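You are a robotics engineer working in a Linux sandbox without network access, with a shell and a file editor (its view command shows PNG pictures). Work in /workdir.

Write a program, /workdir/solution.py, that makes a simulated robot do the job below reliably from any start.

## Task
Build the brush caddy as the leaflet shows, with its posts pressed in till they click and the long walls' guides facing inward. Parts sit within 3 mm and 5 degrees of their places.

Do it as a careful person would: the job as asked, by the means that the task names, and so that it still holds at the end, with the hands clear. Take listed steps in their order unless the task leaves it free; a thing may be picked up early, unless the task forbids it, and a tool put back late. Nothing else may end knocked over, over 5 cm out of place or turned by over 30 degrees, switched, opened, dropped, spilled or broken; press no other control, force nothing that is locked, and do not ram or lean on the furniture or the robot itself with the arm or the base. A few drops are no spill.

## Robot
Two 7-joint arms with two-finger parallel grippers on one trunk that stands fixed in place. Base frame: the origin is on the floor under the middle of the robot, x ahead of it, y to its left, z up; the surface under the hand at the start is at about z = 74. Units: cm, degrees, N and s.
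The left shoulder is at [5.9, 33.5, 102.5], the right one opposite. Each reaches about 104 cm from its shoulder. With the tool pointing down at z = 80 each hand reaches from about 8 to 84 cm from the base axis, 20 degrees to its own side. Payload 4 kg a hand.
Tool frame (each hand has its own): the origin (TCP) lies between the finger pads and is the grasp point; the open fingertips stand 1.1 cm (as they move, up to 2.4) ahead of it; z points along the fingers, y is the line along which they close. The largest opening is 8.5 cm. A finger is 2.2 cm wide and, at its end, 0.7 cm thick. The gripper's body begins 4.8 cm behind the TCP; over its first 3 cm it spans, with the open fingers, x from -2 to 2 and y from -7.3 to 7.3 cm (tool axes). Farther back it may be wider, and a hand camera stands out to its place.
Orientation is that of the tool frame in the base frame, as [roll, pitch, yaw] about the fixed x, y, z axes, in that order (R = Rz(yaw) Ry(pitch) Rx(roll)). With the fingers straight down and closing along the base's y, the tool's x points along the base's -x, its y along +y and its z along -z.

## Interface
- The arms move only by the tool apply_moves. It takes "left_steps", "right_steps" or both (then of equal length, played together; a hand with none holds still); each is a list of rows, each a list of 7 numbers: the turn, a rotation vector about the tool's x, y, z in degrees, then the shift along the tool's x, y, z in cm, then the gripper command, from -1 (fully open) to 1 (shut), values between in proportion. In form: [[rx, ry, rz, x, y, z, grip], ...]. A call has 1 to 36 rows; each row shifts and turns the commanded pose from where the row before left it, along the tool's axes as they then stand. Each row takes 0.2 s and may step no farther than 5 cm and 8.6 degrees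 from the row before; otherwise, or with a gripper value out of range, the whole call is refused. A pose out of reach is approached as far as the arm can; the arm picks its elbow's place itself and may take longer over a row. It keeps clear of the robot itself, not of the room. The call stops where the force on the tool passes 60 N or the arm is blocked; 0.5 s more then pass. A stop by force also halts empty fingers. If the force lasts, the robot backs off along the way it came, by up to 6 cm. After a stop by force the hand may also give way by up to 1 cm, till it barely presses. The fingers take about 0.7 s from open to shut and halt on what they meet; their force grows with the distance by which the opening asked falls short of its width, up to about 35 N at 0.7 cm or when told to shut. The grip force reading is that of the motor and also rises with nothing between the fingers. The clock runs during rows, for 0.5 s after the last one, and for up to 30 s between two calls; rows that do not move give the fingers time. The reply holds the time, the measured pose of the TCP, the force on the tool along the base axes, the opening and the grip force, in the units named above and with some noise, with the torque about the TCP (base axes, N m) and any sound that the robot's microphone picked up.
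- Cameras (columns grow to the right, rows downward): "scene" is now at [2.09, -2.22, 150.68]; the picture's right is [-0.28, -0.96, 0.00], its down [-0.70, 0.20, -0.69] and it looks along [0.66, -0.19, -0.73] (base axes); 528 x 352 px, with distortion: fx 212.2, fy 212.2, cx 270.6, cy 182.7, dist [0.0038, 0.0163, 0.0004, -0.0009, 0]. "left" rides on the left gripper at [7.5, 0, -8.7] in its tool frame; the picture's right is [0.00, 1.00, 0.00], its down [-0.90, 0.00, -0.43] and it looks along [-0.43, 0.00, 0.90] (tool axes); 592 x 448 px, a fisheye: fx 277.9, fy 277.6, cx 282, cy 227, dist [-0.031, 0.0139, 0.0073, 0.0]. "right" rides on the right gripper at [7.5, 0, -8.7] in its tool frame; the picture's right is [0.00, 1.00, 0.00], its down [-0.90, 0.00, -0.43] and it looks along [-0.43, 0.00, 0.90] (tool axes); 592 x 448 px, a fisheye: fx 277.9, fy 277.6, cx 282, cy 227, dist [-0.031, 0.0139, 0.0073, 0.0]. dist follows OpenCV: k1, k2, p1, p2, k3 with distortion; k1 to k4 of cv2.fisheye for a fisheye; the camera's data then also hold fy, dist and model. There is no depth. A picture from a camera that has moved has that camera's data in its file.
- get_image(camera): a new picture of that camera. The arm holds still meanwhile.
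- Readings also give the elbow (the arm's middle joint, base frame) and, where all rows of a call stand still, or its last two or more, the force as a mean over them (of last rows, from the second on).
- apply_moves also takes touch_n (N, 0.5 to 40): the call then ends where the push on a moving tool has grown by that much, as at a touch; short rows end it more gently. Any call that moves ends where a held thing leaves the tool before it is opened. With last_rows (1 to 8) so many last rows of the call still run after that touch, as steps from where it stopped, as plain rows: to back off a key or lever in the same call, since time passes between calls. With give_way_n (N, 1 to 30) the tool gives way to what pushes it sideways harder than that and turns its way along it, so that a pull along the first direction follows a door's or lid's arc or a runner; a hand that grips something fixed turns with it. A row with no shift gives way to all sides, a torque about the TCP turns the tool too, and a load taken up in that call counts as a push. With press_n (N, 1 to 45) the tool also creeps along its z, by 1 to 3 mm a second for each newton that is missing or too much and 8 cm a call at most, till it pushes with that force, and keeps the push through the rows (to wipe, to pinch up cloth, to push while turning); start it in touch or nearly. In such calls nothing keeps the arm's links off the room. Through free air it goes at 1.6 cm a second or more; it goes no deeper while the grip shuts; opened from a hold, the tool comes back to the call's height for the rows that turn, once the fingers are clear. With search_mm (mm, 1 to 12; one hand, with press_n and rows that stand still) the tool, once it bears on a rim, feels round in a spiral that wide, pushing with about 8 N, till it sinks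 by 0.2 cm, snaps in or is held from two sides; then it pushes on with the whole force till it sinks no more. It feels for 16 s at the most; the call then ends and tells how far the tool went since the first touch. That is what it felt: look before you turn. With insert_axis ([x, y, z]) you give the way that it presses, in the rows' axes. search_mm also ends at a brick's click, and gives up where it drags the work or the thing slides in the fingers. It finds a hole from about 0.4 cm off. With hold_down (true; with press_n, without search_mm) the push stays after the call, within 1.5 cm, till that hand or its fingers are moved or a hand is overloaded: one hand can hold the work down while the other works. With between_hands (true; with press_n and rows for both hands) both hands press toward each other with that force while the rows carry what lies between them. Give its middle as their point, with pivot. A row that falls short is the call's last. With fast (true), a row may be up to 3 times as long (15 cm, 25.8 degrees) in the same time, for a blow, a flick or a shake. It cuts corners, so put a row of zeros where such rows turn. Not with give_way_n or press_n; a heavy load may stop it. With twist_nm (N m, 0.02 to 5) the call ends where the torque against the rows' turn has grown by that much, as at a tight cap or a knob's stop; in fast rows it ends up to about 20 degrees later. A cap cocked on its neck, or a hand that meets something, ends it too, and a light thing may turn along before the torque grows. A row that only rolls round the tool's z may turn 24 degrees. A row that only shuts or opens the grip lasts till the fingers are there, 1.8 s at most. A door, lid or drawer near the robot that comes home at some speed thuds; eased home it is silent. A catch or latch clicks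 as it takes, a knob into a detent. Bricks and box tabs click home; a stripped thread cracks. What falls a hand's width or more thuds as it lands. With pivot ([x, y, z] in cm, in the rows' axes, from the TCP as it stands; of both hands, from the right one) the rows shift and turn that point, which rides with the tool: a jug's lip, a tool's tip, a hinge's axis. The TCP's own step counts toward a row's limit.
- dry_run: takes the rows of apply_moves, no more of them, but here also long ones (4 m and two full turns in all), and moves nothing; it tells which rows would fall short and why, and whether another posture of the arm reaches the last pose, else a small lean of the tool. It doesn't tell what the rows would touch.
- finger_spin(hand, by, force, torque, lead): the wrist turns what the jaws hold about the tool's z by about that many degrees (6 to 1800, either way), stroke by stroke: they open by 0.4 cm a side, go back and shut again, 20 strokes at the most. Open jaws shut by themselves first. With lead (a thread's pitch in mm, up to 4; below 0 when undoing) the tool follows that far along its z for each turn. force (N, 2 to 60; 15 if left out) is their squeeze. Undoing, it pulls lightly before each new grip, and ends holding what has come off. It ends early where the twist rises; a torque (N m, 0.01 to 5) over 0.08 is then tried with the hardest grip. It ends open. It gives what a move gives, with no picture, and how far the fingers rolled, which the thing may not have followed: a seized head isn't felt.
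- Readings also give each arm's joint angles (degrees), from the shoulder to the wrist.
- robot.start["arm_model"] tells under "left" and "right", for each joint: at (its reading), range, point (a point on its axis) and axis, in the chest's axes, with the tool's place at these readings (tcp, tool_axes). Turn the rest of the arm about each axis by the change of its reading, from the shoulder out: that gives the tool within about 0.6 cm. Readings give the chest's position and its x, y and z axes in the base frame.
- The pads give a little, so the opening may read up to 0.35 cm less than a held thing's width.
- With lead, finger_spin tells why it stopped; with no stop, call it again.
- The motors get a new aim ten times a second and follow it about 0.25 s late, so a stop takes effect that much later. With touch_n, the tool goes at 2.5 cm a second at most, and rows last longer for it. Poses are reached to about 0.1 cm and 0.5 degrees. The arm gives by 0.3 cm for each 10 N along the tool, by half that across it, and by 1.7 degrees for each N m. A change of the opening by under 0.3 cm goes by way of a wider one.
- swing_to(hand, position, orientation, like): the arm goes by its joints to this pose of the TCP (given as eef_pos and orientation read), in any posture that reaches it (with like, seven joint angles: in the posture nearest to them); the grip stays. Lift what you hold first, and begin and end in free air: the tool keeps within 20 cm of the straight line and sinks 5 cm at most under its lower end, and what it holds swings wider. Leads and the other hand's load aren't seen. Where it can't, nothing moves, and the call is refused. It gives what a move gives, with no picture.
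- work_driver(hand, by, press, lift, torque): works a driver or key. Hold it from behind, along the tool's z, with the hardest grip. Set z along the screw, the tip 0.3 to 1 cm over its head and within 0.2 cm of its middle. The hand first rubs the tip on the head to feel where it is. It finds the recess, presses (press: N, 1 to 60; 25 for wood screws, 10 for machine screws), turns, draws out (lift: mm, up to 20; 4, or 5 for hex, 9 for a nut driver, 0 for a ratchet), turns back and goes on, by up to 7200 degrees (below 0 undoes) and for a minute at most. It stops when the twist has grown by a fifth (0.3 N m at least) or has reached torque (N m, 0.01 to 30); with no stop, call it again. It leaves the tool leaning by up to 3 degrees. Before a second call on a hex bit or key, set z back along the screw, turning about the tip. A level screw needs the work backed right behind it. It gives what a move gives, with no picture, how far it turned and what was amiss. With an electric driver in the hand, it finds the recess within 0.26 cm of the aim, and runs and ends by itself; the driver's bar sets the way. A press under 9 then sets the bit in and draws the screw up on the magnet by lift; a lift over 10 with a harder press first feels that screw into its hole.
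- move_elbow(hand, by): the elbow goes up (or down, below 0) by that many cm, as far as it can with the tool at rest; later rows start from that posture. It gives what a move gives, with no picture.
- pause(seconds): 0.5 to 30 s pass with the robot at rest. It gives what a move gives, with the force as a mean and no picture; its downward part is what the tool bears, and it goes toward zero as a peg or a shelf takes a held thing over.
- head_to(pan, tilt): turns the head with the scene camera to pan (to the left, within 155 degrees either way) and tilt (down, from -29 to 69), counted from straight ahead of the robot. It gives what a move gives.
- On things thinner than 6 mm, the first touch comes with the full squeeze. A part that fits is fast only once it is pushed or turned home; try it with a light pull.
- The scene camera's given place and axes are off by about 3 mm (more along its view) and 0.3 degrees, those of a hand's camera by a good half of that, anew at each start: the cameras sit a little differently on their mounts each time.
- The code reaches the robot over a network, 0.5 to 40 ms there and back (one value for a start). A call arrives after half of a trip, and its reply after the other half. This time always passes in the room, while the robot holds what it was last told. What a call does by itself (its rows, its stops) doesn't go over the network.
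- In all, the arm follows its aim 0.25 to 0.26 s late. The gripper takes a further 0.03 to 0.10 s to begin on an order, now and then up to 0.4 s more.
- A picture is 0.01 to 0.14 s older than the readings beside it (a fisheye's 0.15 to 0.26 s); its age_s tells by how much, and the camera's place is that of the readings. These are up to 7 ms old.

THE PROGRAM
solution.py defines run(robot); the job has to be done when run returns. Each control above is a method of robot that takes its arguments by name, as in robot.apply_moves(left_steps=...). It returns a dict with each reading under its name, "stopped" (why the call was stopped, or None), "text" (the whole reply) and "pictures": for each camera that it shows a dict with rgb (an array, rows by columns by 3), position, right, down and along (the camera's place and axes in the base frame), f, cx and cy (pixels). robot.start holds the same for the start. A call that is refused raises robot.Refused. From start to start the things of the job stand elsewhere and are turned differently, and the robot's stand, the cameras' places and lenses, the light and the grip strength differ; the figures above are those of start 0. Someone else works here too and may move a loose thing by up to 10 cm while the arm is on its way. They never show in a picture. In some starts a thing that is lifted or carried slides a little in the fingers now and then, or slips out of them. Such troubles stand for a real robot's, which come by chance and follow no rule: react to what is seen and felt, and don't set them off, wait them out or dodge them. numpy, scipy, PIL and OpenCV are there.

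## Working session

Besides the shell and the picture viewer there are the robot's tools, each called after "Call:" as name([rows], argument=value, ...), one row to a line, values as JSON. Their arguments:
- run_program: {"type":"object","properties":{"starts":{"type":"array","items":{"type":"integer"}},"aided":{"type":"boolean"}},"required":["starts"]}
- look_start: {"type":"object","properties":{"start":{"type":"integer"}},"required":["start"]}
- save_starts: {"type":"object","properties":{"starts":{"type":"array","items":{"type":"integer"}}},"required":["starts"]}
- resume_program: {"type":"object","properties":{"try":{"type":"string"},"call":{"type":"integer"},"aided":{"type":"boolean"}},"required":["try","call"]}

Start 0 reads:
t: 0.0
left_eef_pos: [48.98, 23.57, 100.9]
left_orientation: [-180.0, 0.0, -179.9]
left_ft_force: [-1.3, 0.7, 0.8]
left_wrist_torque: [-0.01, -0.03, 0.0]
left_width: 8.51
left_finger_force: 0.1
left_joint angles: [-9.8, 23.1, -32.0, 88.3, 12.6, 72.2, 155.9]
left_elbow: [21.78, 36.34, 141.37]
right_eef_pos: [53.81, -32.17, 100.65]
right_orientation: [-180.0, 0.0, -180.0]
right_ft_force: [-1.1, 0.4, 0.4]
right_wrist_torque: [0.02, -0.02, -0.01]
right_width: 8.51
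right_finger_force: 0.1
right_joint angles: [-29.4, 33.9, -52.2, 80.6, 26.8, 78.4, 156.7]
right_elbow: [25.31, -44.97, 137.89]
chest position: [0.01, 0.01, 102.46]
chest axes: [[1.0, 0.0004, 0.0], [-0.0004, 1.0, 0.0], [0.0, 0.0, 1.0]]
head pan, tilt: [-16.1, 46.5]
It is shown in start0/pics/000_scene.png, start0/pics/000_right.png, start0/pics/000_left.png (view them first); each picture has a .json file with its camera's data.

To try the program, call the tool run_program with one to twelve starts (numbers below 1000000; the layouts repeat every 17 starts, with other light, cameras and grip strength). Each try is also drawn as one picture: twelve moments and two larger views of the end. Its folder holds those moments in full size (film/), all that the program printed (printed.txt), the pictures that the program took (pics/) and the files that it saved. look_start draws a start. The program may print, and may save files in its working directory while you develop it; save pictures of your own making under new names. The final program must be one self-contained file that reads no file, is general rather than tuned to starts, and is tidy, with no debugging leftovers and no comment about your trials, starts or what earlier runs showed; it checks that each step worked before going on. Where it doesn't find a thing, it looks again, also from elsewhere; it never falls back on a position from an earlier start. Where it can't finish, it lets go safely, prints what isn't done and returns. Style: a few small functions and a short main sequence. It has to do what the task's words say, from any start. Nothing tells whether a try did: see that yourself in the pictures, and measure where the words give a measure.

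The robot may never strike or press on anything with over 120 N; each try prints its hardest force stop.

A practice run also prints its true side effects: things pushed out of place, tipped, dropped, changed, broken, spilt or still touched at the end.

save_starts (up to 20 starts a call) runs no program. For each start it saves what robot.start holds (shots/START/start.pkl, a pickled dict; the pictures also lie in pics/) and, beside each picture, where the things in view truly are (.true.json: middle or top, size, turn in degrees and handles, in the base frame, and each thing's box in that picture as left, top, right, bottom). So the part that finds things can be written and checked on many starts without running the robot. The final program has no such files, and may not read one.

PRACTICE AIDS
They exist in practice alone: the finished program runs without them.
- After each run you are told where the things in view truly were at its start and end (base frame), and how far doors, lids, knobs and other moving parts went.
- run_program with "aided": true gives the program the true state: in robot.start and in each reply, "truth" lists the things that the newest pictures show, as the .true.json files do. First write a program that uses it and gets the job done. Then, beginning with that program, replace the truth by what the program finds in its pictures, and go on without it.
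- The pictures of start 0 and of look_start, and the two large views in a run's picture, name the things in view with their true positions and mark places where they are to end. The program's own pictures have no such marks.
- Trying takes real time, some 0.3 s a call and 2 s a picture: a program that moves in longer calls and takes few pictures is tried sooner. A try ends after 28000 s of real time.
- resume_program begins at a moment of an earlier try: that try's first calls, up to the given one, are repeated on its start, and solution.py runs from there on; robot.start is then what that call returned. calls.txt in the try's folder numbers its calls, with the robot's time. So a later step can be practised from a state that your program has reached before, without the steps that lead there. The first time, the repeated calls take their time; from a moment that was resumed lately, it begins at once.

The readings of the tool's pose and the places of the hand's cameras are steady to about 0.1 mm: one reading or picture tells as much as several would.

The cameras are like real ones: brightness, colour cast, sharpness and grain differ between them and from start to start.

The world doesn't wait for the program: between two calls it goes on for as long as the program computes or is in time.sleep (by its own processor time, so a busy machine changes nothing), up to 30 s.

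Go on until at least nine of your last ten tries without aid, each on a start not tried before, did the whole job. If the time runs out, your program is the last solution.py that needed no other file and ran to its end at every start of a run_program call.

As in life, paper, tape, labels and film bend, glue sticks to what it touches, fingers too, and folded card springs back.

```bash
cd /workdir; ls -laR . | head -50; cat start0/pics/*.json; nproc; free -g; python3 -V; python3 -c "import cv2, scipy, numpy; print(cv2.__version__, scipy.__version__, numpy.__version__)"
```

```text
.:
total 16
drwxr-xr-x  4 agent agent 4096 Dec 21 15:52 .
drwxr-xr-x 22 root  root  4096 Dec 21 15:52 ..
drwxr-xr-x  2 agent agent 4096 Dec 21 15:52 pics
drwxr-xr-x  3 agent agent 4096 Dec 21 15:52 start0

./pics:
total 8
drwxr-xr-x 2 agent agent 4096 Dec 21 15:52 .
drwxr-xr-x 4 agent agent 4096 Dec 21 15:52 ..

./start0:
total 12
drwxr-xr-x 3 agent agent 4096 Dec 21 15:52 .
drwxr-xr-x 4 agent agent 4096 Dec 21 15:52 ..
drwxr-xr-x 2 agent agent 4096 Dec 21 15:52 pics

./start0/pics:
total 1004
drwxr-xr-x 2 agent agent   4096 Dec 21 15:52 .
drwxr-xr-x 3 agent agent   4096 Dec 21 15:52 ..
-rw-r--r-- 1 agent agent    258 Jan  1  1970 000_left.json
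-rw-r--r-- 1 agent agent 350399 Jan  1  1970 000_left.png
-rw-r--r-- 1 agent agent    263 Jan  1  1970 000_right.json
-rw-r--r-- 1 agent agent 377089 Jan  1  1970 000_right.png
-rw-r--r-- 1 agent agent    273 Jan  1  1970 000_scene.json
-rw-r--r-- 1 agent agent 270445 Jan  1  1970 000_scene.png
{"position": [41.5, 23.51, 109.63], "right": [-0.0014, 1.0, 0.0003], "down": [0.9029, 0.001, 0.43], "along": [0.43, 0.001, -0.9029], "f": 277.9, "cx": 282.0, "cy": 227.0, "fy": 277.6, "dist": [-0.031, 0.0139, 0.0073, 0.0], "model": "fisheye", "age_s": 0.198}{"position": [46.34, -32.26, 109.44], "right": [-0.0012, 1.0, 0.001], "down": [0.903, 0.0006, 0.4296], "along": [0.4296, 0.0014, -0.903], "f": 277.9, "cx": 282.0, "cy": 227.0, "fy": 277.6, "dist": [-0.031, 0.0139, 0.0073, 0.0], "model": "fisheye", "age_s": 0.164}{"position": [2.09, -2.22, 150.68], "right": [-0.277, -0.9609, 0.0], "down": [-0.6969, 0.2009, -0.6885], "along": [0.6615, -0.1907, -0.7253], "f": 212.2, "cx": 270.6, "cy": 182.7, "fy": 212.2, "dist": [0.0038, 0.0163, 0.0004, -0.0009, 0], "model": "radial", "age_s": 0.029}2
               total        used        free      shared  buff/cache   available
Mem:               3           0           3           0           0           3
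Swap:              0           0           0
Python 3.13.15
4.12.0 1.16.1 2.3.5
```

View /workdir/start0/pics/000_scene.png

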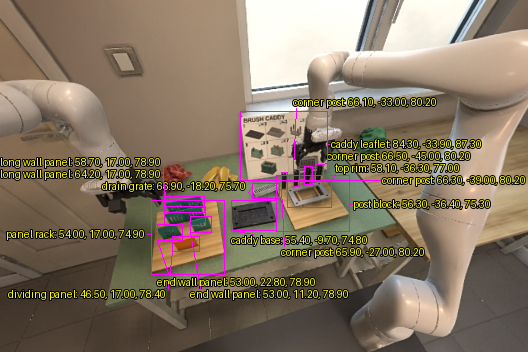

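View /workdir/start0/pics/000_right.png

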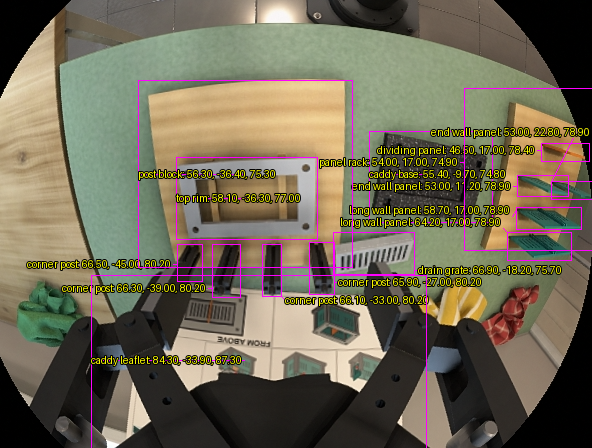

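View /workdir/start0/pics/000_left.png

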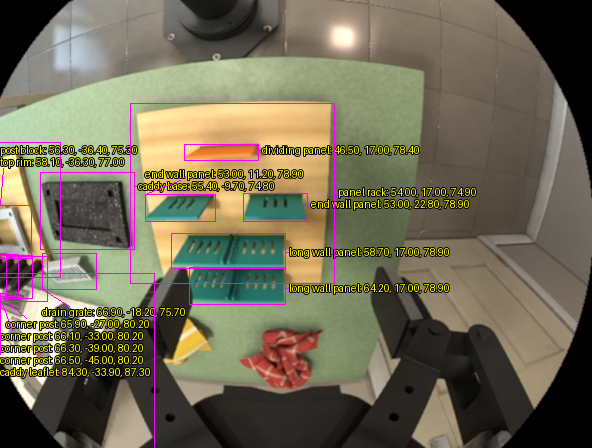

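Call:
save_starts(starts=[0,1,2,3,4,5,6,7,8,9,10,11,12,13,14,15,16])

```text
shots/0: start.pkl, pics/000_scene.true.json, pics/000_right.true.json, pics/000_left.true.json
shots/1: start.pkl, pics/000_scene.true.json, pics/000_right.true.json, pics/000_left.true.json
shots/2: start.pkl, pics/000_scene.true.json, pics/000_right.true.json, pics/000_left.true.json
shots/3: start.pkl, pics/000_scene.true.json, pics/000_right.true.json, pics/000_left.true.json
shots/4: start.pkl, pics/000_scene.true.json, pics/000_right.true.json, pics/000_left.true.json
shots/5: start.pkl, pics/000_scene.true.json, pics/000_right.true.json, pics/000_left.true.json
shots/6: start.pkl, pics/000_scene.true.json, pics/000_right.true.json, pics/000_left.true.json
shots/7: start.pkl, pics/000_scene.true.json, pics/000_right.true.json, pics/000_left.true.json
shots/8: start.pkl, pics/000_scene.true.json, pics/000_right.true.json, pics/000_left.true.json
shots/9: start.pkl, pics/000_scene.true.json, pics/000_right.true.json, pics/000_left.true.json
shots/10: start.pkl, pics/000_scene.true.json, pics/000_right.true.json, pics/000_left.true.json
shots/11: start.pkl, pics/000_scene.true.json, pics/000_right.true.json, pics/000_left.true.json
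shots/12: start.pkl, pics/000_scene.true.json, pics/000_right.true.json, pics/000_left.true.json
shots/13: start.pkl, pics/000_scene.true.json, pics/000_right.true.json, pics/000_left.true.json
shots/14: start.pkl, pics/000_scene.true.json, pics/000_right.true.json, pics/000_left.true.json
shots/15: start.pkl, pics/000_scene.true.json, pics/000_right.true.json, pics/000_left.true.json
shots/16: start.pkl, pics/000_scene.true.json, pics/000_right.true.json, pics/000_left.true.json
```

```bash
cd /workdir; ls shots/0 shots/0/pics; cat shots/0/pics/000_scene.true.json; echo; python3 -c "
import pickle
d=pickle.load(open('shots/0/start.pkl','rb'))
for k,v in d.items():
    if k=='pictures':
        for c,p in v.items():
            print(c,{a:(b if a!='rgb' else b.shape) for a,b in p.items()})
    else: print(k,':',v)
"
```

```text
shots/0:
pics
start.pkl

shots/0/pics:
000_left.json
000_left.png
000_left.true.json
000_right.json
000_right.png
000_right.true.json
000_scene.json
000_scene.png
000_scene.true.json
{"time_s": 0.0, "things": [{"name": "caddy base", "centre": [55.4, -9.7, 74.8], "size": [18.0, 11.0, 1.6], "yaw": -94.0, "tilt": 0, "foot_top_z": [74.0, 75.6], "box": [231, 200, 276, 230]}, {"name": "drain grate", "centre": [66.9, -18.2, 75.7], "size": [11.9, 4.9, 1.8], "yaw": -80.0, "tilt": 21, "foot_top_z": [74.0, 77.4], "box": [252, 183, 279, 198]}, {"name": "long wall panel", "centre": [64.2, 17.0, 78.9], "size": [13.6, 0.9, 8.6], "yaw": -90.0, "tilt": 0, "foot_top_z": [74.6, 83.2], "box": [165, 196, 204, 212]}, {"name": "end wall panel", "centre": [53.0, 22.8, 78.9], "size": [6.6, 0.4, 8.6], "yaw": -90.0, "tilt": 0, "foot_top_z": [74.6, 83.2], "box": [157, 224, 182, 240]}, {"name": "long wall panel", "centre": [58.7, 17.0, 78.9], "size": [13.6, 0.9, 8.6], "yaw":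 -90.0, "tilt": 0, "foot_top_z": [74.6, 83.2], "box": [164, 206, 205, 225]}, {"name": "end wall panel", "centre": [53.0, 11.2, 78.9], "size": [6.6, 0.4, 8.6], "yaw": -90.0, "tilt": 0, "foot_top_z": [74.6, 83.2], "box": [190, 216, 211, 232]}, {"name": "dividing panel", "centre": [46.5, 17.0, 78.4], "size": [7.2, 0.4, 7.7], "yaw": -90.0, "tilt": 0, "foot_top_z": [74.6, 82.3], "box": [172, 236, 199, 251]}, {"name": "top rim", "centre": [58.1, -36.3, 77.0], "size": [17.2, 10.2, 0.8], "yaw": -88.0, "tilt": 0, "foot_top_z": [76.6, 77.4], "box": [287, 181, 331, 207]}, {"name": "corner post", "centre": [65.9, -27.0, 80.2], "size": [2.0, 2.0, 11.0], "yaw": -88.0, "tilt": 0, "foot_top_z": [74.7, 85.6], "box": [281, 172, 287, 189]}, {"name": "corner post", "centre": [66.1, -33.0, 80.2], "size": [2.0, 2.0, 11.0], "yaw": -88.0, "tilt": 0, "foot_top_z": [74.7, 85.6], "box": [293, 169, 299, 186]}, {"name": "corner post", "centre": [66.3, -39.0, 80.2], "size": [2.0, 2.0, 11.0], "yaw": -88.0, "tilt": 0, "foot_top_z": [74.7, 85.6], "box": [304, 166, 312, 184]}, {"name": "corner post", "centre": [66.5, -45.0, 80.2], "size": [2.0, 2.0, 11.0], "yaw": -88.0, "tilt": 0, "foot_top_z": [74.7, 85.6], "box": [315, 164, 323, 181]}, {"name": "post block", "centre": [56.3, -36.4, 75.3], "size": [25.0, 26.0, 2.6], "yaw": -88.0, "tilt": 0, "foot_top_z": [74.0, 76.6], "box": [276, 175, 349, 231]}, {"name": "panel rack", "centre": [54.0, 17.0, 74.9], "size": [25.0, 26.0, 1.8], "yaw": -90.0, "tilt": 0, "foot_top_z": [74.0, 75.8], "box": [151, 200, 224, 274]}, {"name": "caddy leaflet", "centre": [84.3, -33.9, 87.3], "size": [42.0, 19.3, 26.5], "yaw": -95.0, "tilt": 0, "foot_top_z": [74.0, 100.5], "box": [240, 111, 327, 180]}]}
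stopped : None
text : t: 0.0
left_eef_pos: [48.98, 23.57, 100.9]
left_orientation: [-180.0, 0.0, -179.9]
left_ft_force: [-1.3, 0.7, 0.8]
left_wrist_torque: [-0.01, -0.03, 0.0]
left_width: 8.51
left_finger_force: 0.1
left_joint angles: [-9.8, 23.1, -32.0, 88.3, 12.6, 72.2, 155.9]
left_elbow: [21.78, 36.34, 141.37]
right_eef_pos: [53.81, -32.17, 100.65]
right_orientation: [-180.0, 0.0, -180.0]
right_ft_force: [-1.1, 0.4, 0.4]
right_wrist_torque: [0.02, -0.02, -0.01]
right_width: 8.51
right_finger_force: 0.1
right_joint angles: [-29.4, 33.9, -52.2, 80.6, 26.8, 78.4, 156.7]
right_elbow: [25.31, -44.97, 137.89]
chest position: [0.01, 0.01, 102.46]
chest axes: [[1.0, 0.0004, 0.0], [-0.0004, 1.0, 0.0], [0.0, 0.0, 1.0]]
head pan, tilt: [-16.1, 46.5]
t : 0.0
left_eef_pos : [48.98, 23.57, 100.9]
left_orientation : [-180.0, 0.0, -179.9]
left_ft_force : [-1.3, 0.7, 0.8]
left_wrist_torque : [-0.01, -0.03, 0.0]
left_width : 8.51
left_finger_force : 0.1
left_joint angles : [-9.8, 23.1, -32.0, 88.3, 12.6, 72.2, 155.9]
left_elbow : [21.78, 36.34, 141.37]
right_eef_pos : [53.81, -32.17, 100.65]
right_orientation : [-180.0, 0.0, -180.0]
right_ft_force : [-1.1, 0.4, 0.4]
right_wrist_torque : [0.02, -0.02, -0.01]
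right_width : 8.51
right_finger_force : 0.1
right_joint angles : [-29.4, 33.9, -52.2, 80.6, 26.8, 78.4, 156.7]
right_elbow : [25.31, -44.97, 137.89]
chest position : [0.01, 0.01, 102.46]
chest axes : [[1.0, 0.0004, 0.0], [-0.0004, 1.0, 0.0], [0.0, 0.0, 1.0]]
head pan, tilt : [-16.1, 46.5]
scene {'position': array([  2.09,  -2.22, 150.68]), 'right': array([-0.277 , -0.9609,  0.    ]), 'down': array([-0.6969,  0.2009, -0.6885]), 'along': array([ 0.6615, -0.1907, -0.7253]), 'f': 212.2, 'cx': 270.6, 'cy': 182.7, 'fy': 212.2, 'dist': array([ 0.0038,  0.0163,  0.0004, -0.0009,  0.    ]), 'model': 'radial', 'age_s': 0.029, 'rgb': (352, 528, 3)}
right {'position': array([ 46.34, -32.26, 109.44]), 'right': array([-0.0012,  1.    ,  0.001 ]), 'down': array([9.030e-01, 6.000e-04, 4.296e-01]), 'along': array([ 0.4296,  0.0014, -0.903 ]), 'f': 277.9, 'cx': 282.0, 'cy': 227.0, 'fy': 277.6, 'dist': array([-0.031 ,  0.0139,  0.0073,  0.    ]), 'model': 'fisheye', 'age_s': 0.164, 'rgb': (448, 592, 3)}
left {'position': array([ 41.5 ,  23.51, 109.63]), 'right': array([-1.4e-03,  1.0e+00,  3.0e-04]), 'down': array([0.9029, 0.001 , 0.43  ]), 'along': array([ 0.43  ,  0.001 , -0.9029]), 'f': 277.9, 'cx': 282.0, 'cy': 227.0, 'fy': 277.6, 'dist': array([-0.031 ,  0.0139,  0.0073,  0.    ]), 'model': 'fisheye', 'age_s': 0.198, 'rgb': (448, 592, 3)}
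arm_model : {'left': {'at': [-9.79, 23.11, -32.05, 88.3, 12.61, 72.2, 155.91], 'range': [[-175.0, 175.0], [-126.0, 126.0], [-175.0, 175.0], [2.0, 145.0], [-175.0, 175.0], [-117.0, 117.0], [-175.0, 175.0]], 'point': [[6.0, 33.0, -12.84], [5.91, 33.53, 0.0], [13.94, 35.56, 19.35], [21.86, 36.38, 38.83], [39.77, 27.7, 32.6], [48.98, 23.57, 29.37], [48.97, 23.55, 12.62]], 'axis': [[0.0, 0.0, -1.0], [-0.17, 0.9854, 0.0], [0.3869, 0.0667, 0.9197], [0.3368, 0.9182, -0.2083], [0.8695, -0.3882, -0.3053], [0.4076, 0.9132, -0.0004], [0.0003, -0.0006, -1.0]], 'slides': [False, False, False, False, False, False, False], 'tcp': [48.98, 23.54, -1.58], 'tool_axes': [[-1.0, -0.0007, -0.0003], [-0.0007, 1.0, -0.0006], [0.0003, -0.0006, -1.0]]}, 'right': {'at': [-29.36, 33.93, -52.19, 80.58, 26.76, 78.36, 156.66], 'range': [[-175.0, 175.0], [-126.0, 126.0], [-175.0, 175.0], [2.0, 145.0], [-175.0, 175.0], [-117.0, 117.0], [-175.0, 175.0]], 'point': [[6.0, -33.0, -12.84], [5.74, -33.47, 0.0], [15.66, -39.78, 17.46], [25.72, -44.99, 35.19], [44.29, -36.35, 31.27], [53.8, -32.22, 29.13], [53.8, -32.21, 12.38]], 'axis': [[0.0, 0.0, 1.0], [0.4904, 0.8715, 0.0], [-0.4864, 0.2737, -0.8297], [-0.2707, 0.8557, 0.441], [-0.8991, -0.3884, 0.2018], [-0.3966, 0.918, 0.0], [0.0, 0.0, 1.0]], 'slides': [False, False, False, False, False, False, False], 'tcp': [53.8, -32.21, -1.82], 'tool_axes': [[-1.0, -0.0004, 0.0], [-0.0004, 1.0, 0.0], [0.0, 0.0, -1.0]]}}
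```

```bash
cd /workdir; python3 -c "
import json,pickle
for s in range(17):
    d=pickle.load(open(f'shots/{s}/start.pkl','rb'))
    print('---',s,d['left_eef_pos'],d['right_eef_pos'],d['head pan, tilt'],d['chest position'])
    for t in json.load(open(f'shots/{s}/pics/000_scene.true.json'))['things']:
        print('  ',t['name'],t['centre'],t['size'],t['yaw'],t['tilt'],t['foot_top_z'])
" | head -150
python3 -c "
from PIL import Image
ims=[Image.open(f'/workdir/shots/{s}/pics/000_scene.png') for s in range(17)]
print([i.size for i in ims])
W=Image.new('RGB',(528*3,352*3))
for i in range(9): W.paste(ims[i],((i%3)*528,(i//3)*352))
W.save('/tmp/a.png')
W=Image.new('RGB',(528*3,352*3))
for i in range(8): W.paste(ims[9+i],((i%3)*528,(i//3)*352))
W.save('/tmp/b.png')
"
```

```text
--- 0 [48.98, 23.57, 100.9] [53.81, -32.17, 100.65] [-16.1, 46.5] [0.01, 0.01, 102.46]
   caddy base [55.4, -9.7, 74.8] [18.0, 11.0, 1.6] -94.0 0 [74.0, 75.6]
   drain grate [66.9, -18.2, 75.7] [11.9, 4.9, 1.8] -80.0 21 [74.0, 77.4]
   long wall panel [64.2, 17.0, 78.9] [13.6, 0.9, 8.6] -90.0 0 [74.6, 83.2]
   end wall panel [53.0, 22.8, 78.9] [6.6, 0.4, 8.6] -90.0 0 [74.6, 83.2]
   long wall panel [58.7, 17.0, 78.9] [13.6, 0.9, 8.6] -90.0 0 [74.6, 83.2]
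   end wall panel [53.0, 11.2, 78.9] [6.6, 0.4, 8.6] -90.0 0 [74.6, 83.2]
   dividing panel [46.5, 17.0, 78.4] [7.2, 0.4, 7.7] -90.0 0 [74.6, 82.3]
   top rim [58.1, -36.3, 77.0] [17.2, 10.2, 0.8] -88.0 0 [76.6, 77.4]
   corner post [65.9, -27.0, 80.2] [2.0, 2.0, 11.0] -88.0 0 [74.7, 85.6]
   corner post [66.1, -33.0, 80.2] [2.0, 2.0, 11.0] -88.0 0 [74.7, 85.6]
   corner post [66.3, -39.0, 80.2] [2.0, 2.0, 11.0] -88.0 0 [74.7, 85.6]
   corner post [66.5, -45.0, 80.2] [2.0, 2.0, 11.0] -88.0 0 [74.7, 85.6]
   post block [56.3, -36.4, 75.3] [25.0, 26.0, 2.6] -88.0 0 [74.0, 76.6]
   panel rack [54.0, 17.0, 74.9] [25.0, 26.0, 1.8] -90.0 0 [74.0, 75.8]
   caddy leaflet [84.3, -33.9, 87.3] [42.0, 19.3, 26.5] -95.0 0 [74.0, 100.5]
--- 1 [43.94, 13.52, 108.24] [50.68, -19.63, 104.26] [-7.5, 55.0] [-0.0, 0.0, 102.48]
   caddy base [48.4, -11.8, 74.8] [18.0, 11.0, 1.6] -6.0 0 [74.0, 75.6]
   drain grate [48.6, -51.3, 75.7] [11.9, 4.9, 1.8] 14.0 21 [74.0, 77.4]
   long wall panel [59.2, 22.0, 78.9] [13.6, 0.9, 8.6] -90.0 0 [74.6, 83.2]
   end wall panel [48.0, 27.8, 78.9] [6.6, 0.4, 8.6] -90.0 0 [74.6, 83.2]
   long wall panel [53.7, 22.0, 78.9] [13.6, 0.9, 8.6] -90.0 0 [74.6, 83.2]
   end wall panel [48.0, 16.2, 78.9] [6.6, 0.4, 8.6] -90.0 0 [74.6, 83.2]
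   dividing panel [41.5, 22.0, 78.4] [7.2, 0.4, 7.7] -90.0 0 [74.6, 82.3]
   top rim [48.8, -34.7, 77.0] [17.2, 10.2, 0.8] -95.0 0 [76.6, 77.4]
   corner post [57.8, -26.5, 80.2] [2.0, 2.0, 11.0] -95.0 0 [74.7, 85.6]
   corner post [57.2, -32.5, 80.2] [2.0, 2.0, 11.0] -95.0 0 [74.7, 85.6]
   corner post [56.7, -38.5, 80.2] [2.0, 2.0, 11.0] -95.0 0 [74.7, 85.6]
   corner post [56.1, -44.5, 80.2] [2.0, 2.0, 11.0] -95.0 0 [74.7, 85.6]
   post block [47.0, -34.6, 75.3] [25.0, 26.0, 2.6] -95.0 0 [74.0, 76.6]
   panel rack [49.0, 22.0, 74.9] [25.0, 26.0, 1.8] -90.0 0 [74.0, 75.8]
   caddy leaflet [79.3, -27.8, 87.3] [42.0, 19.3, 26.5] -95.0 0 [74.0, 100.5]
--- 2 [48.33, 24.81, 106.85] [53.47, -9.85, 101.44] [-1.5, 55.4] [-0.01, 0.01, 102.48]
   caddy base [47.4, -0.6, 74.8] [18.0, 11.0, 1.6] -74.0 0 [74.0, 75.6]
   drain grate [39.3, 0.0, 76.1] [11.9, 4.9, 1.8] -119.0 12 [74.0, 78.2]
   long wall panel [58.4, 28.4, 78.9] [13.6, 0.9, 8.6] -88.0 0 [74.6, 83.2]
   end wall panel [46.9, 33.8, 78.9] [6.6, 0.4, 8.6] -88.0 0 [74.6, 83.2]
   long wall panel [52.9, 28.2, 78.9] [13.6, 0.9, 8.6] -88.0 0 [74.6, 83.2]
   end wall panel [47.3, 22.2, 78.9] [6.6, 0.4, 8.6] -88.0 0 [74.6, 83.2]
   dividing panel [40.6, 27.8, 78.4] [7.2, 0.4, 7.7] -88.0 0 [74.6, 82.3]
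   top rim [55.4, -30.1, 77.0] [17.2, 10.2, 0.8] -90.0 0 [76.6, 77.4]
   corner post [63.7, -21.1, 80.2] [2.0, 2.0, 11.0] -90.0 0 [74.7, 85.6]
   corner post [63.7, -27.1, 80.2] [2.0, 2.0, 11.0] -90.0 0 [74.7, 85.6]
   corner post [63.6, -33.1, 80.2] [2.0, 2.0, 11.0] -90.0 0 [74.7, 85.6]
   corner post [63.6, -39.1, 80.2] [2.0, 2.0, 11.0] -90.0 0 [74.7, 85.6]
   panel rack [48.1, 28.0, 74.9] [25.0, 26.0, 1.8] -88.0 0 [74.0, 75.8]
   post block [53.6, -30.1, 75.3] [25.0, 26.0, 2.6] -90.0 0 [74.0, 76.6]
   caddy leaflet [80.1, -26.8, 87.3] [42.0, 19.3, 26.5] -90.0 0 [74.0, 100.5]
[(528, 352), (528, 352), (528, 352), (528, 352), (528, 352), (528, 352), (528, 352), (528, 352), (528, 352), (528, 352), (528, 352), (528, 352), (528, 352), (528, 352), (528, 352), (528, 352), (528, 352)]Traceback (most recent call last):
  File "<string>", line 7, in <module>
    print('  ',t['name'],t['centre'],t['size'],t['yaw'],t['tilt'],t['foot_top_z'])
                                     ~^^^^^^^^
KeyError: 'size'
```

View /tmp/a.png

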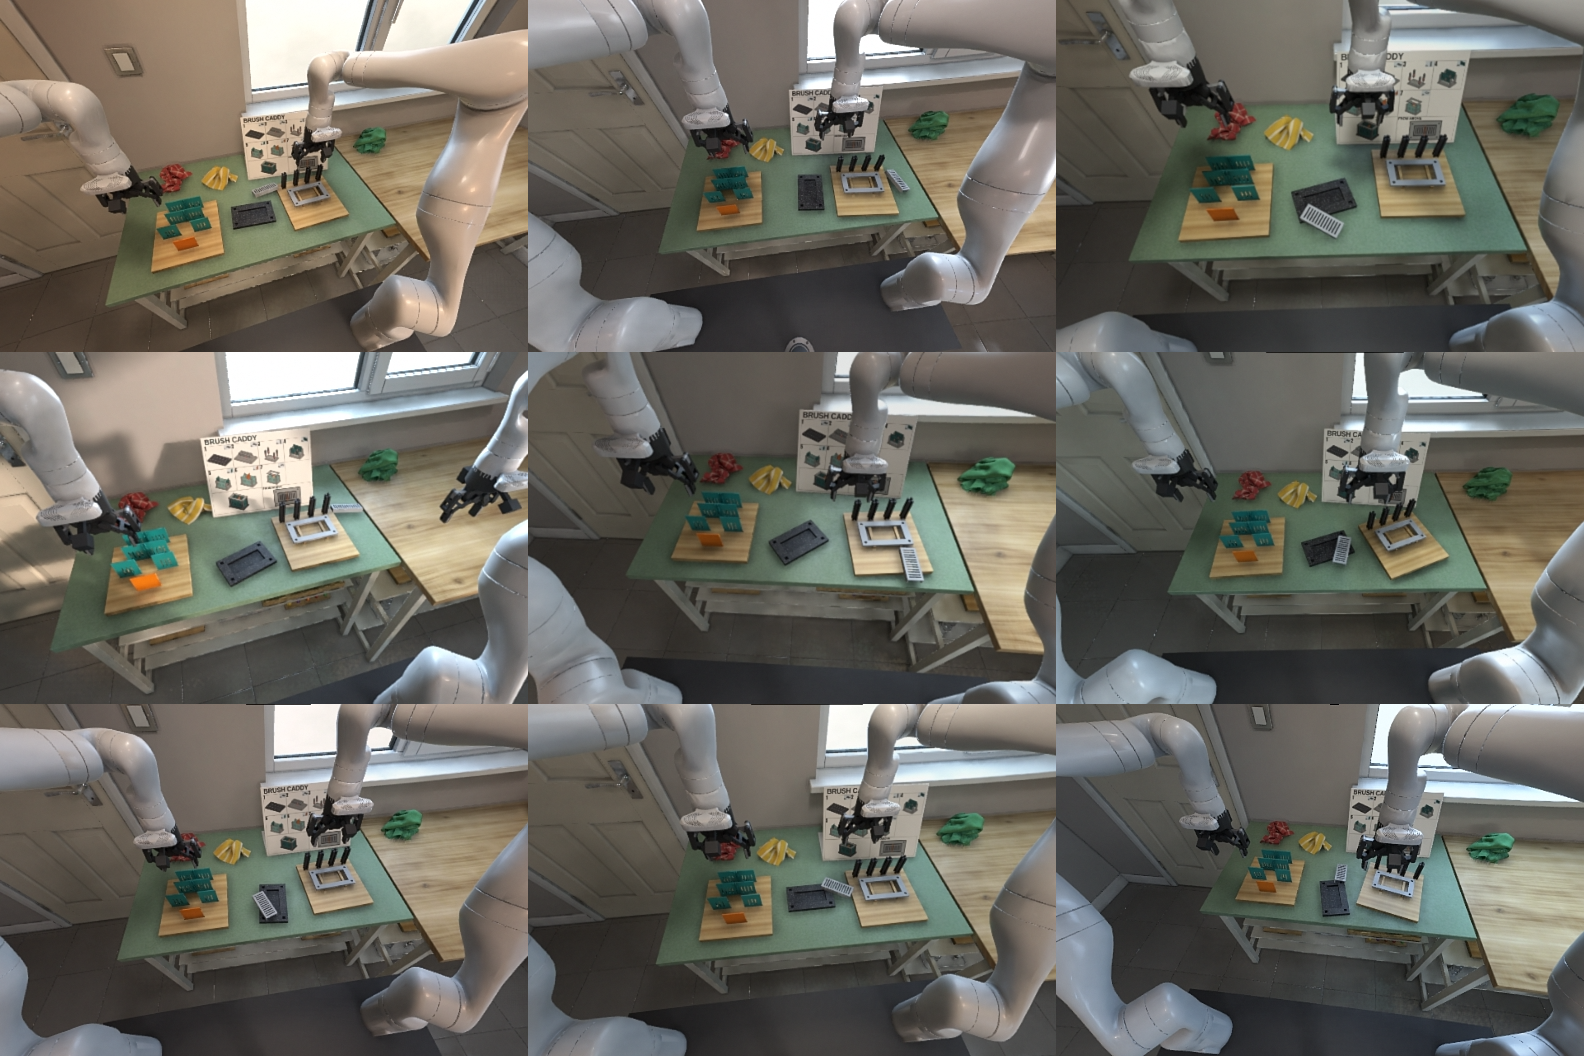

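View /tmp/b.png

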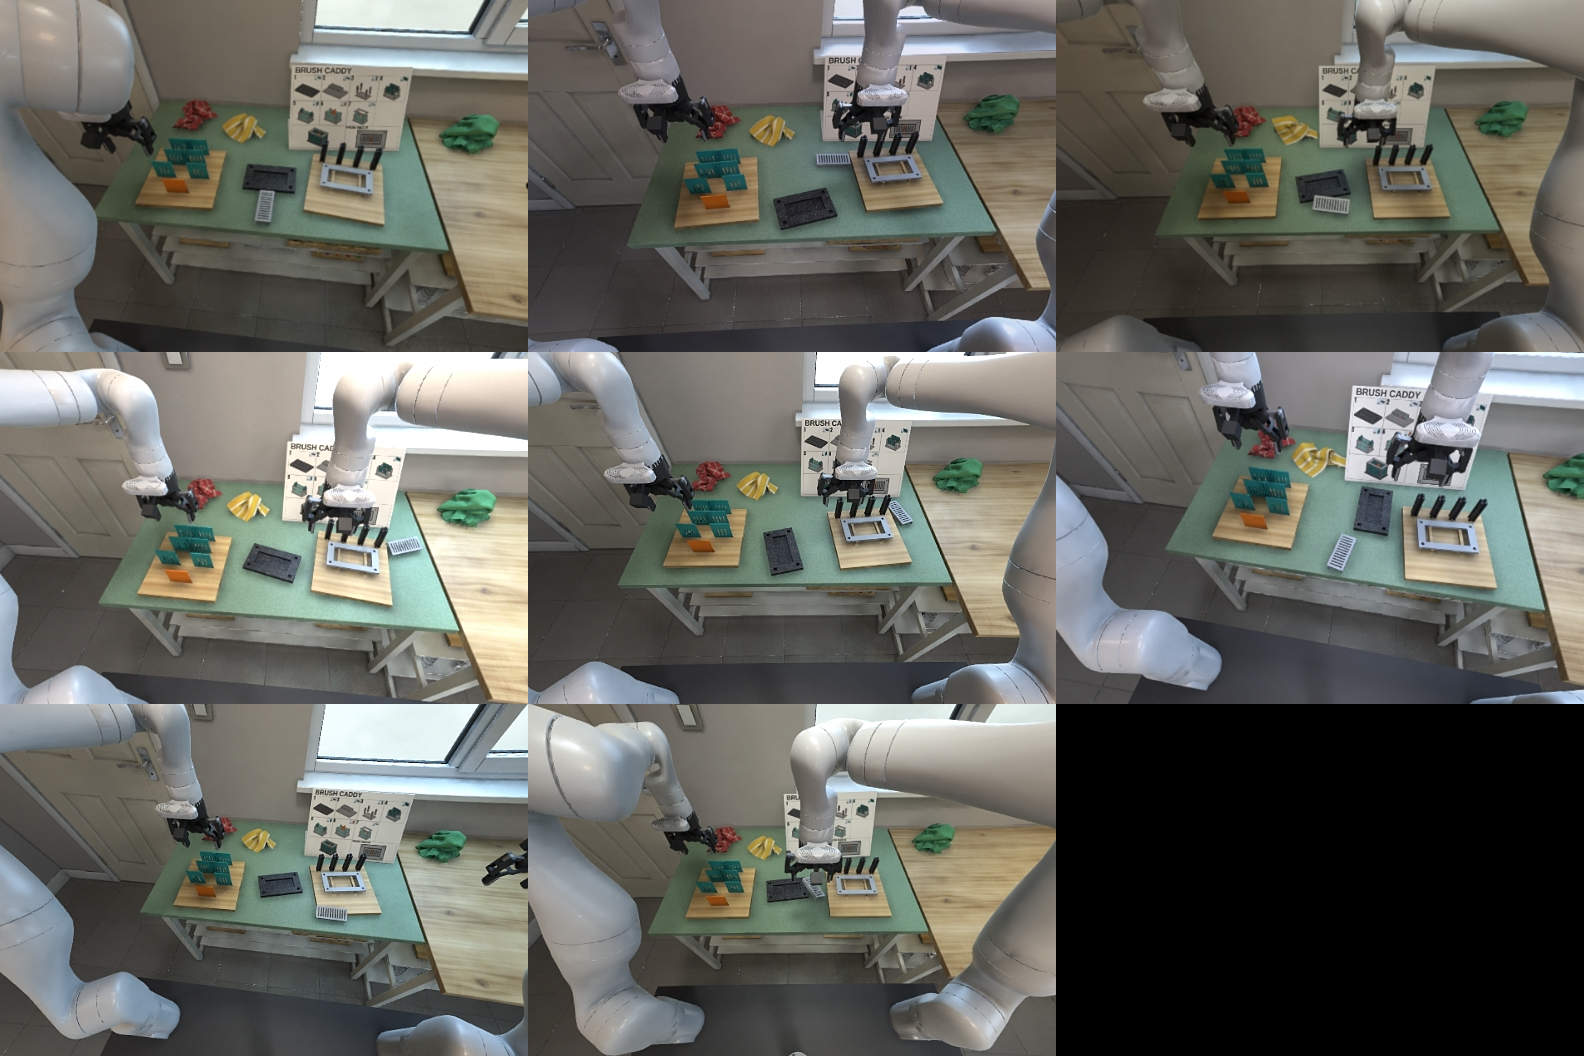

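```bash
cd /workdir; python3 -c "
import json,pickle
for s in range(17):
    d=pickle.load(open(f'shots/{s}/start.pkl','rb'))
    print('---',s,d['left_eef_pos'],d['left_orientation'],d['right_eef_pos'],d['right_orientation'],d['head pan, tilt'],d['chest position'], 'scene f',d['pictures']['scene']['f'],d['pictures']['scene']['position'], 'hand f', d['pictures']['left']['f'], d['pictures']['right']['f'])
    for t in json.load(open(f'shots/{s}/pics/000_scene.true.json'))['things']:
        if 'size' not in t: print('   ',t); continue
        if t['name'] in ('caddy base','drain grate','post block','panel rack','caddy leaflet'):
            print('  ',t['name'],t['centre'],t['yaw'],t['tilt'],t['foot_top_z'],end=';')
    print()
"
```

```text
--- 0 [48.98, 23.57, 100.9] [-180.0, 0.0, -179.9] [53.81, -32.17, 100.65] [-180.0, 0.0, -180.0] [-16.1, 46.5] [0.01, 0.01, 102.46] scene f 212.2 [  2.09  -2.22 150.68] hand f 277.9 277.9
   caddy base [55.4, -9.7, 74.8] -94.0 0 [74.0, 75.6];   drain grate [66.9, -18.2, 75.7] -80.0 21 [74.0, 77.4];   post block [56.3, -36.4, 75.3] -88.0 0 [74.0, 76.6];   panel rack [54.0, 17.0, 74.9] -90.0 0 [74.0, 75.8];   caddy leaflet [84.3, -33.9, 87.3] -95.0 0 [74.0, 100.5];
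--- 1 [43.94, 13.52, 108.24] [-180.0, 0.0, 180.0] [50.68, -19.63, 104.26] [-180.0, 0.0, 180.0] [-7.5, 55.0] [-0.0, 0.0, 102.48] scene f 201.4 [  1.56  -0.94 149.55] hand f 277.9 277.9
   caddy base [48.4, -11.8, 74.8] -6.0 0 [74.0, 75.6];   drain grate [48.6, -51.3, 75.7] 14.0 21 [74.0, 77.4];   post block [47.0, -34.6, 75.3] -95.0 0 [74.0, 76.6];   panel rack [49.0, 22.0, 74.9] -90.0 0 [74.0, 75.8];   caddy leaflet [79.3, -27.8, 87.3] -95.0 0 [74.0, 100.5];
--- 2 [48.33, 24.81, 106.85] [180.0, 0.0, -180.0] [53.47, -9.85, 101.44] [-180.0, 0.1, -180.0] [-1.5, 55.4] [-0.01, 0.01, 102.48] scene f 281.2 [  1.57  -0.19 149.49] hand f 277.9 277.9
   caddy base [47.4, -0.6, 74.8] -74.0 0 [74.0, 75.6];   drain grate [39.3, 0.0, 76.1] -119.0 12 [74.0, 78.2];   panel rack [48.1, 28.0, 74.9] -88.0 0 [74.0, 75.8];   post block [53.6, -30.1, 75.3] -90.0 0 [74.0, 76.6];   caddy leaflet [80.1, -26.8, 87.3] -90.0 0 [74.0, 100.5];    {'name': 'yellow dishcloth', 'centre': [76.1, 11.4, 76.5], 'corners': [[68.6, 10.9, 74.1], [76.3, 2.5, 74.1], [81.1, 19.4, 74.1], [74.3, 20.0, 77.4]], 'top_z': 81.2, 'box': [208, 115, 257, 150]}

--- 3 [50.01, 21.22, 103.57] [-180.0, 0.0, 180.0] [40.0, -65.79, 99.74] [180.0, 0.0, -180.0] [-15.4, 47.6] [-0.0, 0.01, 102.48] scene f 271.5 [  2.03  -2.11 150.52] hand f 277.9 277.9
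   caddy base [58.6, -9.5, 74.8] 108.0 0 [74.0, 75.6];   drain grate [74.0, -54.6, 75.7] 77.0 21 [74.0, 77.4];   panel rack [64.0, 22.0, 74.9] -90.0 0 [74.0, 75.8];
--- 4 [44.44, 31.3, 108.08] [-180.0, 0.1, 180.0] [53.15, -11.26, 99.33] [180.0, 0.0, -180.0] [2.7, 52.6] [0.0, 0.0, 102.49] scene f 263.2 [  1.85   0.36 149.84] hand f 277.9 277.9
   caddy base [55.4, 3.0, 74.8] 126.0 0 [74.0, 75.6];   drain grate [46.9, -33.2, 76.5] -179.0 0 [75.6, 77.4];   post block [57.2, -26.7, 75.3] -85.0 0 [74.0, 76.6];   panel rack [59.0, 32.0, 74.9] -90.0 0 [74.0, 75.8];   caddy leaflet [89.4, -16.0, 87.3] -93.0 0 [74.0, 100.5];
--- 5 [51.32, 36.07, 102.31] [-180.0, 0.0, 180.0] [44.45, -11.76, 108.03] [180.0, 0.0, -180.0] [-0.9, 53.0] [0.01, -0.02, 102.47] scene f 231.8 [ 1.8100e+00 -1.1000e-01  1.4979e+02] hand f 277.9 277.9
   caddy base [51.9, -1.9, 74.8] -70.0 0 [74.0, 75.6];   drain grate [49.5, -7.3, 76.5] -13.0 0 [75.6, 77.4];   panel rack [53.2, 27.7, 74.9] -87.0 0 [74.0, 75.8];   post block [54.8, -31.0, 75.3] -69.0 0 [74.0, 76.6];    {'name': 'red napkin', 'centre': [86.5, 33.9, 75.8], 'corners': [[78.6, 30.0, 76.4], [90.2, 25.3, 74.5], [96.4, 35.3, 75.9], [78.6, 41.1, 75.0]], 'top_z': 80.1, 'box': [176, 118, 215, 148]}

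--- 6 [50.51, 19.97, 100.45] [180.0, 0.0, -179.9] [48.21, -25.13, 106.44] [-180.0, 0.1, 180.0] [-8.4, 52.8] [0.0, -0.01, 102.48] scene f 219.6 [  1.75  -1.09 149.83] hand f 277.9 277.9
   caddy base [49.5, -8.7, 74.8] 173.0 0 [74.0, 75.6];   drain grate [47.8, -5.0, 76.5] -159.0 0 [75.6, 77.4];   panel rack [54.0, 22.0, 74.9] -90.0 0 [74.0, 75.8];   post block [55.5, -35.4, 75.3] -86.0 0 [74.0, 76.6];    {'name': 'yellow dishcloth', 'centre': [81.1, 6.5, 76.5], 'corners': [[73.6, 6.0, 74.1], [81.3, -2.4, 74.1], [86.1, 14.4, 74.1], [79.3, 15.0, 77.4]], 'top_z': 81.2, 'box': [213, 134, 251, 160]}
    {'name': 'red napkin', 'centre': [86.5, 29.0, 75.8], 'corners': [[78.6, 25.0, 76.4], [90.2, 20.3, 74.5], [96.4, 30.3, 75.9], [78.6, 36.1, 75.0]], 'top_z': 80.1, 'box': [170, 129, 206, 158]}

--- 7 [44.24, 12.58, 107.18] [-180.0, 0.0, -180.0] [52.04, -25.07, 101.82] [180.0, 0.0, -180.0] [-5.7, 54.0] [0.02, -0.02, 102.5] scene f 227.8 [  1.68  -0.72 149.67] hand f 277.9 277.9
   caddy base [50.4, -10.7, 74.8] -89.0 0 [74.0, 75.6];   drain grate [52.7, -21.7, 76.5] 59.0 0 [75.6, 77.4];   post block [49.0, -39.7, 75.3] -89.0 0 [74.0, 76.6];   panel rack [49.0, 17.0, 74.9] -90.0 0 [74.0, 75.8];   caddy leaflet [78.1, -40.2, 87.3] -92.0 0 [74.0, 100.5];    {'name': 'yellow dishcloth', 'centre': [76.1, 1.4, 76.5], 'corners': [[68.6, 0.9, 74.1], [76.3, -7.5, 74.1], [81.1, 9.4, 74.1], [74.3, 10.0, 77.4]], 'top_z': 81.2, 'box': [229, 133, 268, 161]}

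--- 8 [50.64, 36.99, 102.81] [-180.0, 0.0, 180.0] [44.92, -9.85, 107.54] [-180.0, 0.0, -180.0] [6.4, 50.9] [-0.01, 0.0, 102.48] scene f 216.4 [  1.97   0.85 150.07] hand f 277.9 277.9
   caddy base [57.4, 3.5, 74.8] -169.0 0 [74.0, 75.6];   drain grate [70.6, 1.3, 75.8] -2.0 9 [74.0, 77.6];   panel rack [64.0, 32.0, 74.9] -90.0 0 [74.0, 75.8];   post block [64.4, -21.4, 75.3] -104.0 0 [74.0, 76.6];
--- 9 [47.04, 39.45, 103.26] [-180.0, 0.1, 180.0] [47.19, -56.27, 101.76] [180.0, 0.0, 180.0] [6.5, 50.3] [0.01, -0.01, 102.49] scene f 281.4 [  2.02   0.87 150.16] hand f 277.9 277.9
   caddy base [66.0, 8.0, 74.8] -90.0 0 [74.0, 75.6];   drain grate [53.7, 8.3, 74.9] 179.0 0 [74.0, 75.8];   panel rack [63.3, 37.9, 74.9] -88.0 0 [74.0, 75.8];
--- 10 [49.28, 22.9, 106.87] [-180.0, 0.0, 180.0] [51.4, -17.68, 103.71] [180.0, 0.0, -180.0] [-2.7, 51.9] [0.0, 0.01, 102.47] scene f 281.9 [  1.91  -0.35 149.94] hand f 277.9 277.9
   caddy base [50.1, -4.4, 74.8] 103.0 0 [74.0, 75.6];   drain grate [69.9, -15.7, 74.9] 89.0 0 [74.0, 75.8];   panel rack [58.0, 23.2, 74.9] -86.0 0 [74.0, 75.8];   post block [61.7, -35.2, 75.3] -86.0 0 [74.0, 76.6];
--- 11 [47.72, 26.03, 106.43] [180.0, 0.0, 180.0] [53.13, -11.42, 100.24] [-180.0, 0.0, -180.0] [-1.2, 52.4] [-0.01, -0.0, 102.49] scene f 260.0 [  1.86  -0.15 149.87] hand f 277.9 277.9
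   caddy base [57.7, 0.0, 74.8] -79.0 0 [74.0, 75.6];   drain grate [49.0, -2.9, 75.7] 81.0 21 [74.0, 77.4];   post block [57.1, -29.1, 75.3] -90.0 0 [74.0, 76.6];   panel rack [57.8, 28.0, 74.9] -89.0 0 [74.0, 75.8];   caddy leaflet [86.6, -20.1, 87.3] -91.0 0 [74.0, 100.5];
--- 12 [49.33, 30.67, 99.89] [180.0, 0.0, -179.9] [44.78, -10.51, 103.73] [-180.0, 0.0, -180.0] [4.5, 48.9] [0.01, 0.01, 102.47] scene f 258.7 [  2.18   0.61 150.35] hand f 277.9 277.9
   caddy base [54.0, 4.3, 74.8] -105.0 0 [74.0, 75.6];   drain grate [64.3, -42.9, 75.7] -71.0 21 [74.0, 77.4];   panel rack [50.9, 33.2, 74.9] -91.0 0 [74.0, 75.8];   post block [55.1, -23.0, 75.3] -97.0 0 [74.0, 76.6];    {'name': 'yellow dishcloth', 'centre': [81.1, 16.5, 76.5], 'corners': [[73.6, 16.0, 74.1], [81.3, 7.6, 74.1], [86.1, 24.4, 74.1], [79.3, 25.0, 77.4]], 'top_z': 81.2, 'box': [227, 139, 270, 169]}
   caddy leaflet [84.1, -19.3, 87.3] -92.0 0 [74.0, 100.5];
--- 13 [48.29, 32.62, 101.87] [180.0, 0.1, -179.9] [52.63, -13.31, 99.09] [-179.9, 0.0, -179.9] [-0.7, 52.2] [0.0, 0.0, 102.46] scene f 252.6 [ 1.8900e+00 -1.0000e-01  1.4989e+02] hand f 277.9 277.9
   caddy base [52.6, 4.8, 74.8] -167.0 0 [74.0, 75.6];   drain grate [70.2, -41.3, 74.9] -160.0 0 [74.0, 75.8];   post block [58.8, -26.3, 75.3] -84.0 0 [74.0, 76.6];   panel rack [59.0, 32.0, 74.9] -90.0 0 [74.0, 75.8];   caddy leaflet [89.9, -23.4, 87.3] -91.0 0 [74.0, 100.5];
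--- 14 [48.12, 25.24, 107.16] [-180.0, 0.0, 180.0] [44.86, -10.11, 106.83] [180.0, 0.0, -180.0] [10.0, 57.3] [-0.02, 0.0, 102.48] scene f 282.1 [  1.25   1.21 149.26] hand f 277.9 277.9
   caddy base [60.4, -3.9, 74.8] 178.0 0 [74.0, 75.6];   drain grate [42.5, 4.2, 74.9] 167.0 0 [74.0, 75.8];   panel rack [54.0, 32.0, 74.9] -90.0 0 [74.0, 75.8];   post block [50.8, -26.3, 75.3] -87.0 0 [74.0, 76.6];   caddy leaflet [83.1, -12.8, 87.3] -87.0 0 [74.0, 100.5];
--- 15 [47.59, 26.28, 106.35] [180.0, 0.0, -179.9] [45.97, -58.26, 102.93] [-180.0, 0.0, 180.0] [6.6, 53.3] [-0.01, -0.01, 102.48] scene f 216.6 [  1.74   0.84 149.77] hand f 277.9 277.9
   caddy base [59.7, 3.5, 74.8] -75.0 0 [74.0, 75.6];   drain grate [47.1, -18.0, 75.7] -92.0 21 [74.0, 77.4];   panel rack [56.9, 32.7, 74.9] -89.0 0 [74.0, 75.8];
--- 16 [53.3, 33.03, 100.12] [-180.0, 0.0, 180.0] [37.39, -4.23, 105.14] [180.0, 0.1, 180.0] [-0.6, 53.8] [0.01, 0.01, 102.48] scene f 205.2 [ 1.730e+00 -8.000e-02  1.497e+02] hand f 277.9 277.9
   caddy base [55.0, 4.4, 74.8] -83.0 0 [74.0, 75.6];   drain grate [55.2, -7.3, 75.7] -152.0 21 [74.0, 77.4];   panel rack [54.0, 32.0, 74.9] -90.0 0 [74.0, 75.8];    {'name': 'yellow dishcloth', 'centre': [81.1, 16.4, 76.5], 'corners': [[73.6, 15.9, 74.1], [81.3, 7.5, 74.1], [86.1, 24.4, 74.1], [79.3, 25.0, 77.4]], 'top_z': 81.2, 'box': [219, 132, 254, 156]}
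   post block [54.0, -26.0, 75.3] -90.0 0 [74.0, 76.6];    {'name': 'red napkin', 'centre': [86.5, 38.9, 75.8], 'corners': [[78.6, 35.0, 76.4], [90.2, 30.3, 74.5], [96.4, 40.3, 75.9], [78.6, 46.1, 75.0]], 'top_z': 80.1, 'box': [178, 123, 215, 148]}
```

```bash
mkdir -p /workdir/dev; cd /workdir; cat > dev/lib0.py <<'EOF'
import numpy as np, pickle, cv2
from scipy.spatial.transform import Rotation as Rot
DOWN = np.diag([-1.0, 1.0, -1.0])
def rz(d): return Rot.from_euler('z', d, degrees=True).as_matrix()
def ry(d): return Rot.from_euler('y', d, degrees=True).as_matrix()
def rx(d): return Rot.from_euler('x', d, degrees=True).as_matrix()
class Arm:
    def __init__(s, robot, name):
        s.robot, s.name = robot, name
        s.r = robot.start
        s.p, s.R = s.meas()
        s.grip = -1.0
    def meas(s):
        return np.array(s.r[s.name+'_eef_pos'], float), Rot.from_euler('xyz', s.r[s.name+'_orientation'], degrees=True).as_matrix()
    def rows(s, p, R, step=4.5, turn=8.0):
        rv = Rot.from_matrix(s.R.T @ R).as_rotvec(degrees=True)
        n = int(max(1, np.ceil(np.linalg.norm(p-s.p)/step), np.ceil(np.linalg.norm(rv)/turn)))
        rows=[]; Rc=s.R
        for i in range(n):
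            rows.append(list(rv/n)+list(Rc.T@(p-s.p)/n)+[s.grip])
            Rc = Rc @ Rot.from_rotvec(rv/n, degrees=True).as_matrix()
        return [[float(x) for x in r] for r in rows]
    def go(s, p, R=None, grip=None, step=4.5, still=0, **kw):
        p=np.array(p,float); R = s.R if R is None else R
        if grip is not None: s.grip=grip
        rows=s.rows(p,R,step)+[[0,0,0,0,0,0,s.grip]]*still
        for i in range(0,len(rows),36):
            s.r = s.robot.apply_moves(**{s.name+'_steps':rows[i:i+36]}, **kw)
        s.p,s.R=p,R
        return s.r
    def look(s, target, dist, tilt=0, yaw=0):
        "camera looks at target; tilt from straight down toward +x (after yaw)"
        R = rz(yaw) @ ry(-(tilt-25.47)) @ DOWN
        along = R@np.array([-0.43,0,0.903])
        p = np.array(target)-along*dist - R@np.array([7.5,0,-8.7])
        return s.go(p,R)
EOF
cat dev/lib0.py > solution.py; cat >> solution.py <<'EOF'
def run(robot):
    L,Rr=Arm(robot,'left'),Arm(robot,'right')
    shots=[]
    def snap(a,tag):
        r=robot.get_image(camera=a.name)
        shots.append((tag,r['pictures'][a.name],r.get('truth'),a.meas()))
        print(tag, a.p, a.meas()[0], a.r['stopped'], list(a.r['pictures'].keys()))
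    r=Rr.look([81,-33.9,88],30,70); print(r['text']); snap(Rr,'leaf')
    Rr.look([84,-26,95],19,60); snap(Rr,'leaf1')
    Rr.look([84,-42,95],19,60); snap(Rr,'leaf2')
    Rr.look([80,-42,85],22,50); snap(Rr,'leaf3')
    Rr.look([80,-26,85],22,50); snap(Rr,'leaf4')
    Rr.look([66,-30,85],19,0); snap(Rr,'posts')
    Rr.look([58,-36,77],26,0); snap(Rr,'rim')
    Rr.look([66.9,-18.2,75.7],26,0); snap(Rr,'grate')
    Rr.look([55.4,-9.7,75],20,0); snap(Rr,'base')
    Rr.look([55.4,-9.7,75],17,25); snap(Rr,'base2')
    L.look([58,17,83],19,0); snap(L,'rack')
    L.look([58,17,80],22,45); snap(L,'rack2')
    pickle.dump(shots,open('shots.pkl','wb'))
EOF
```

```text
(no output)
```

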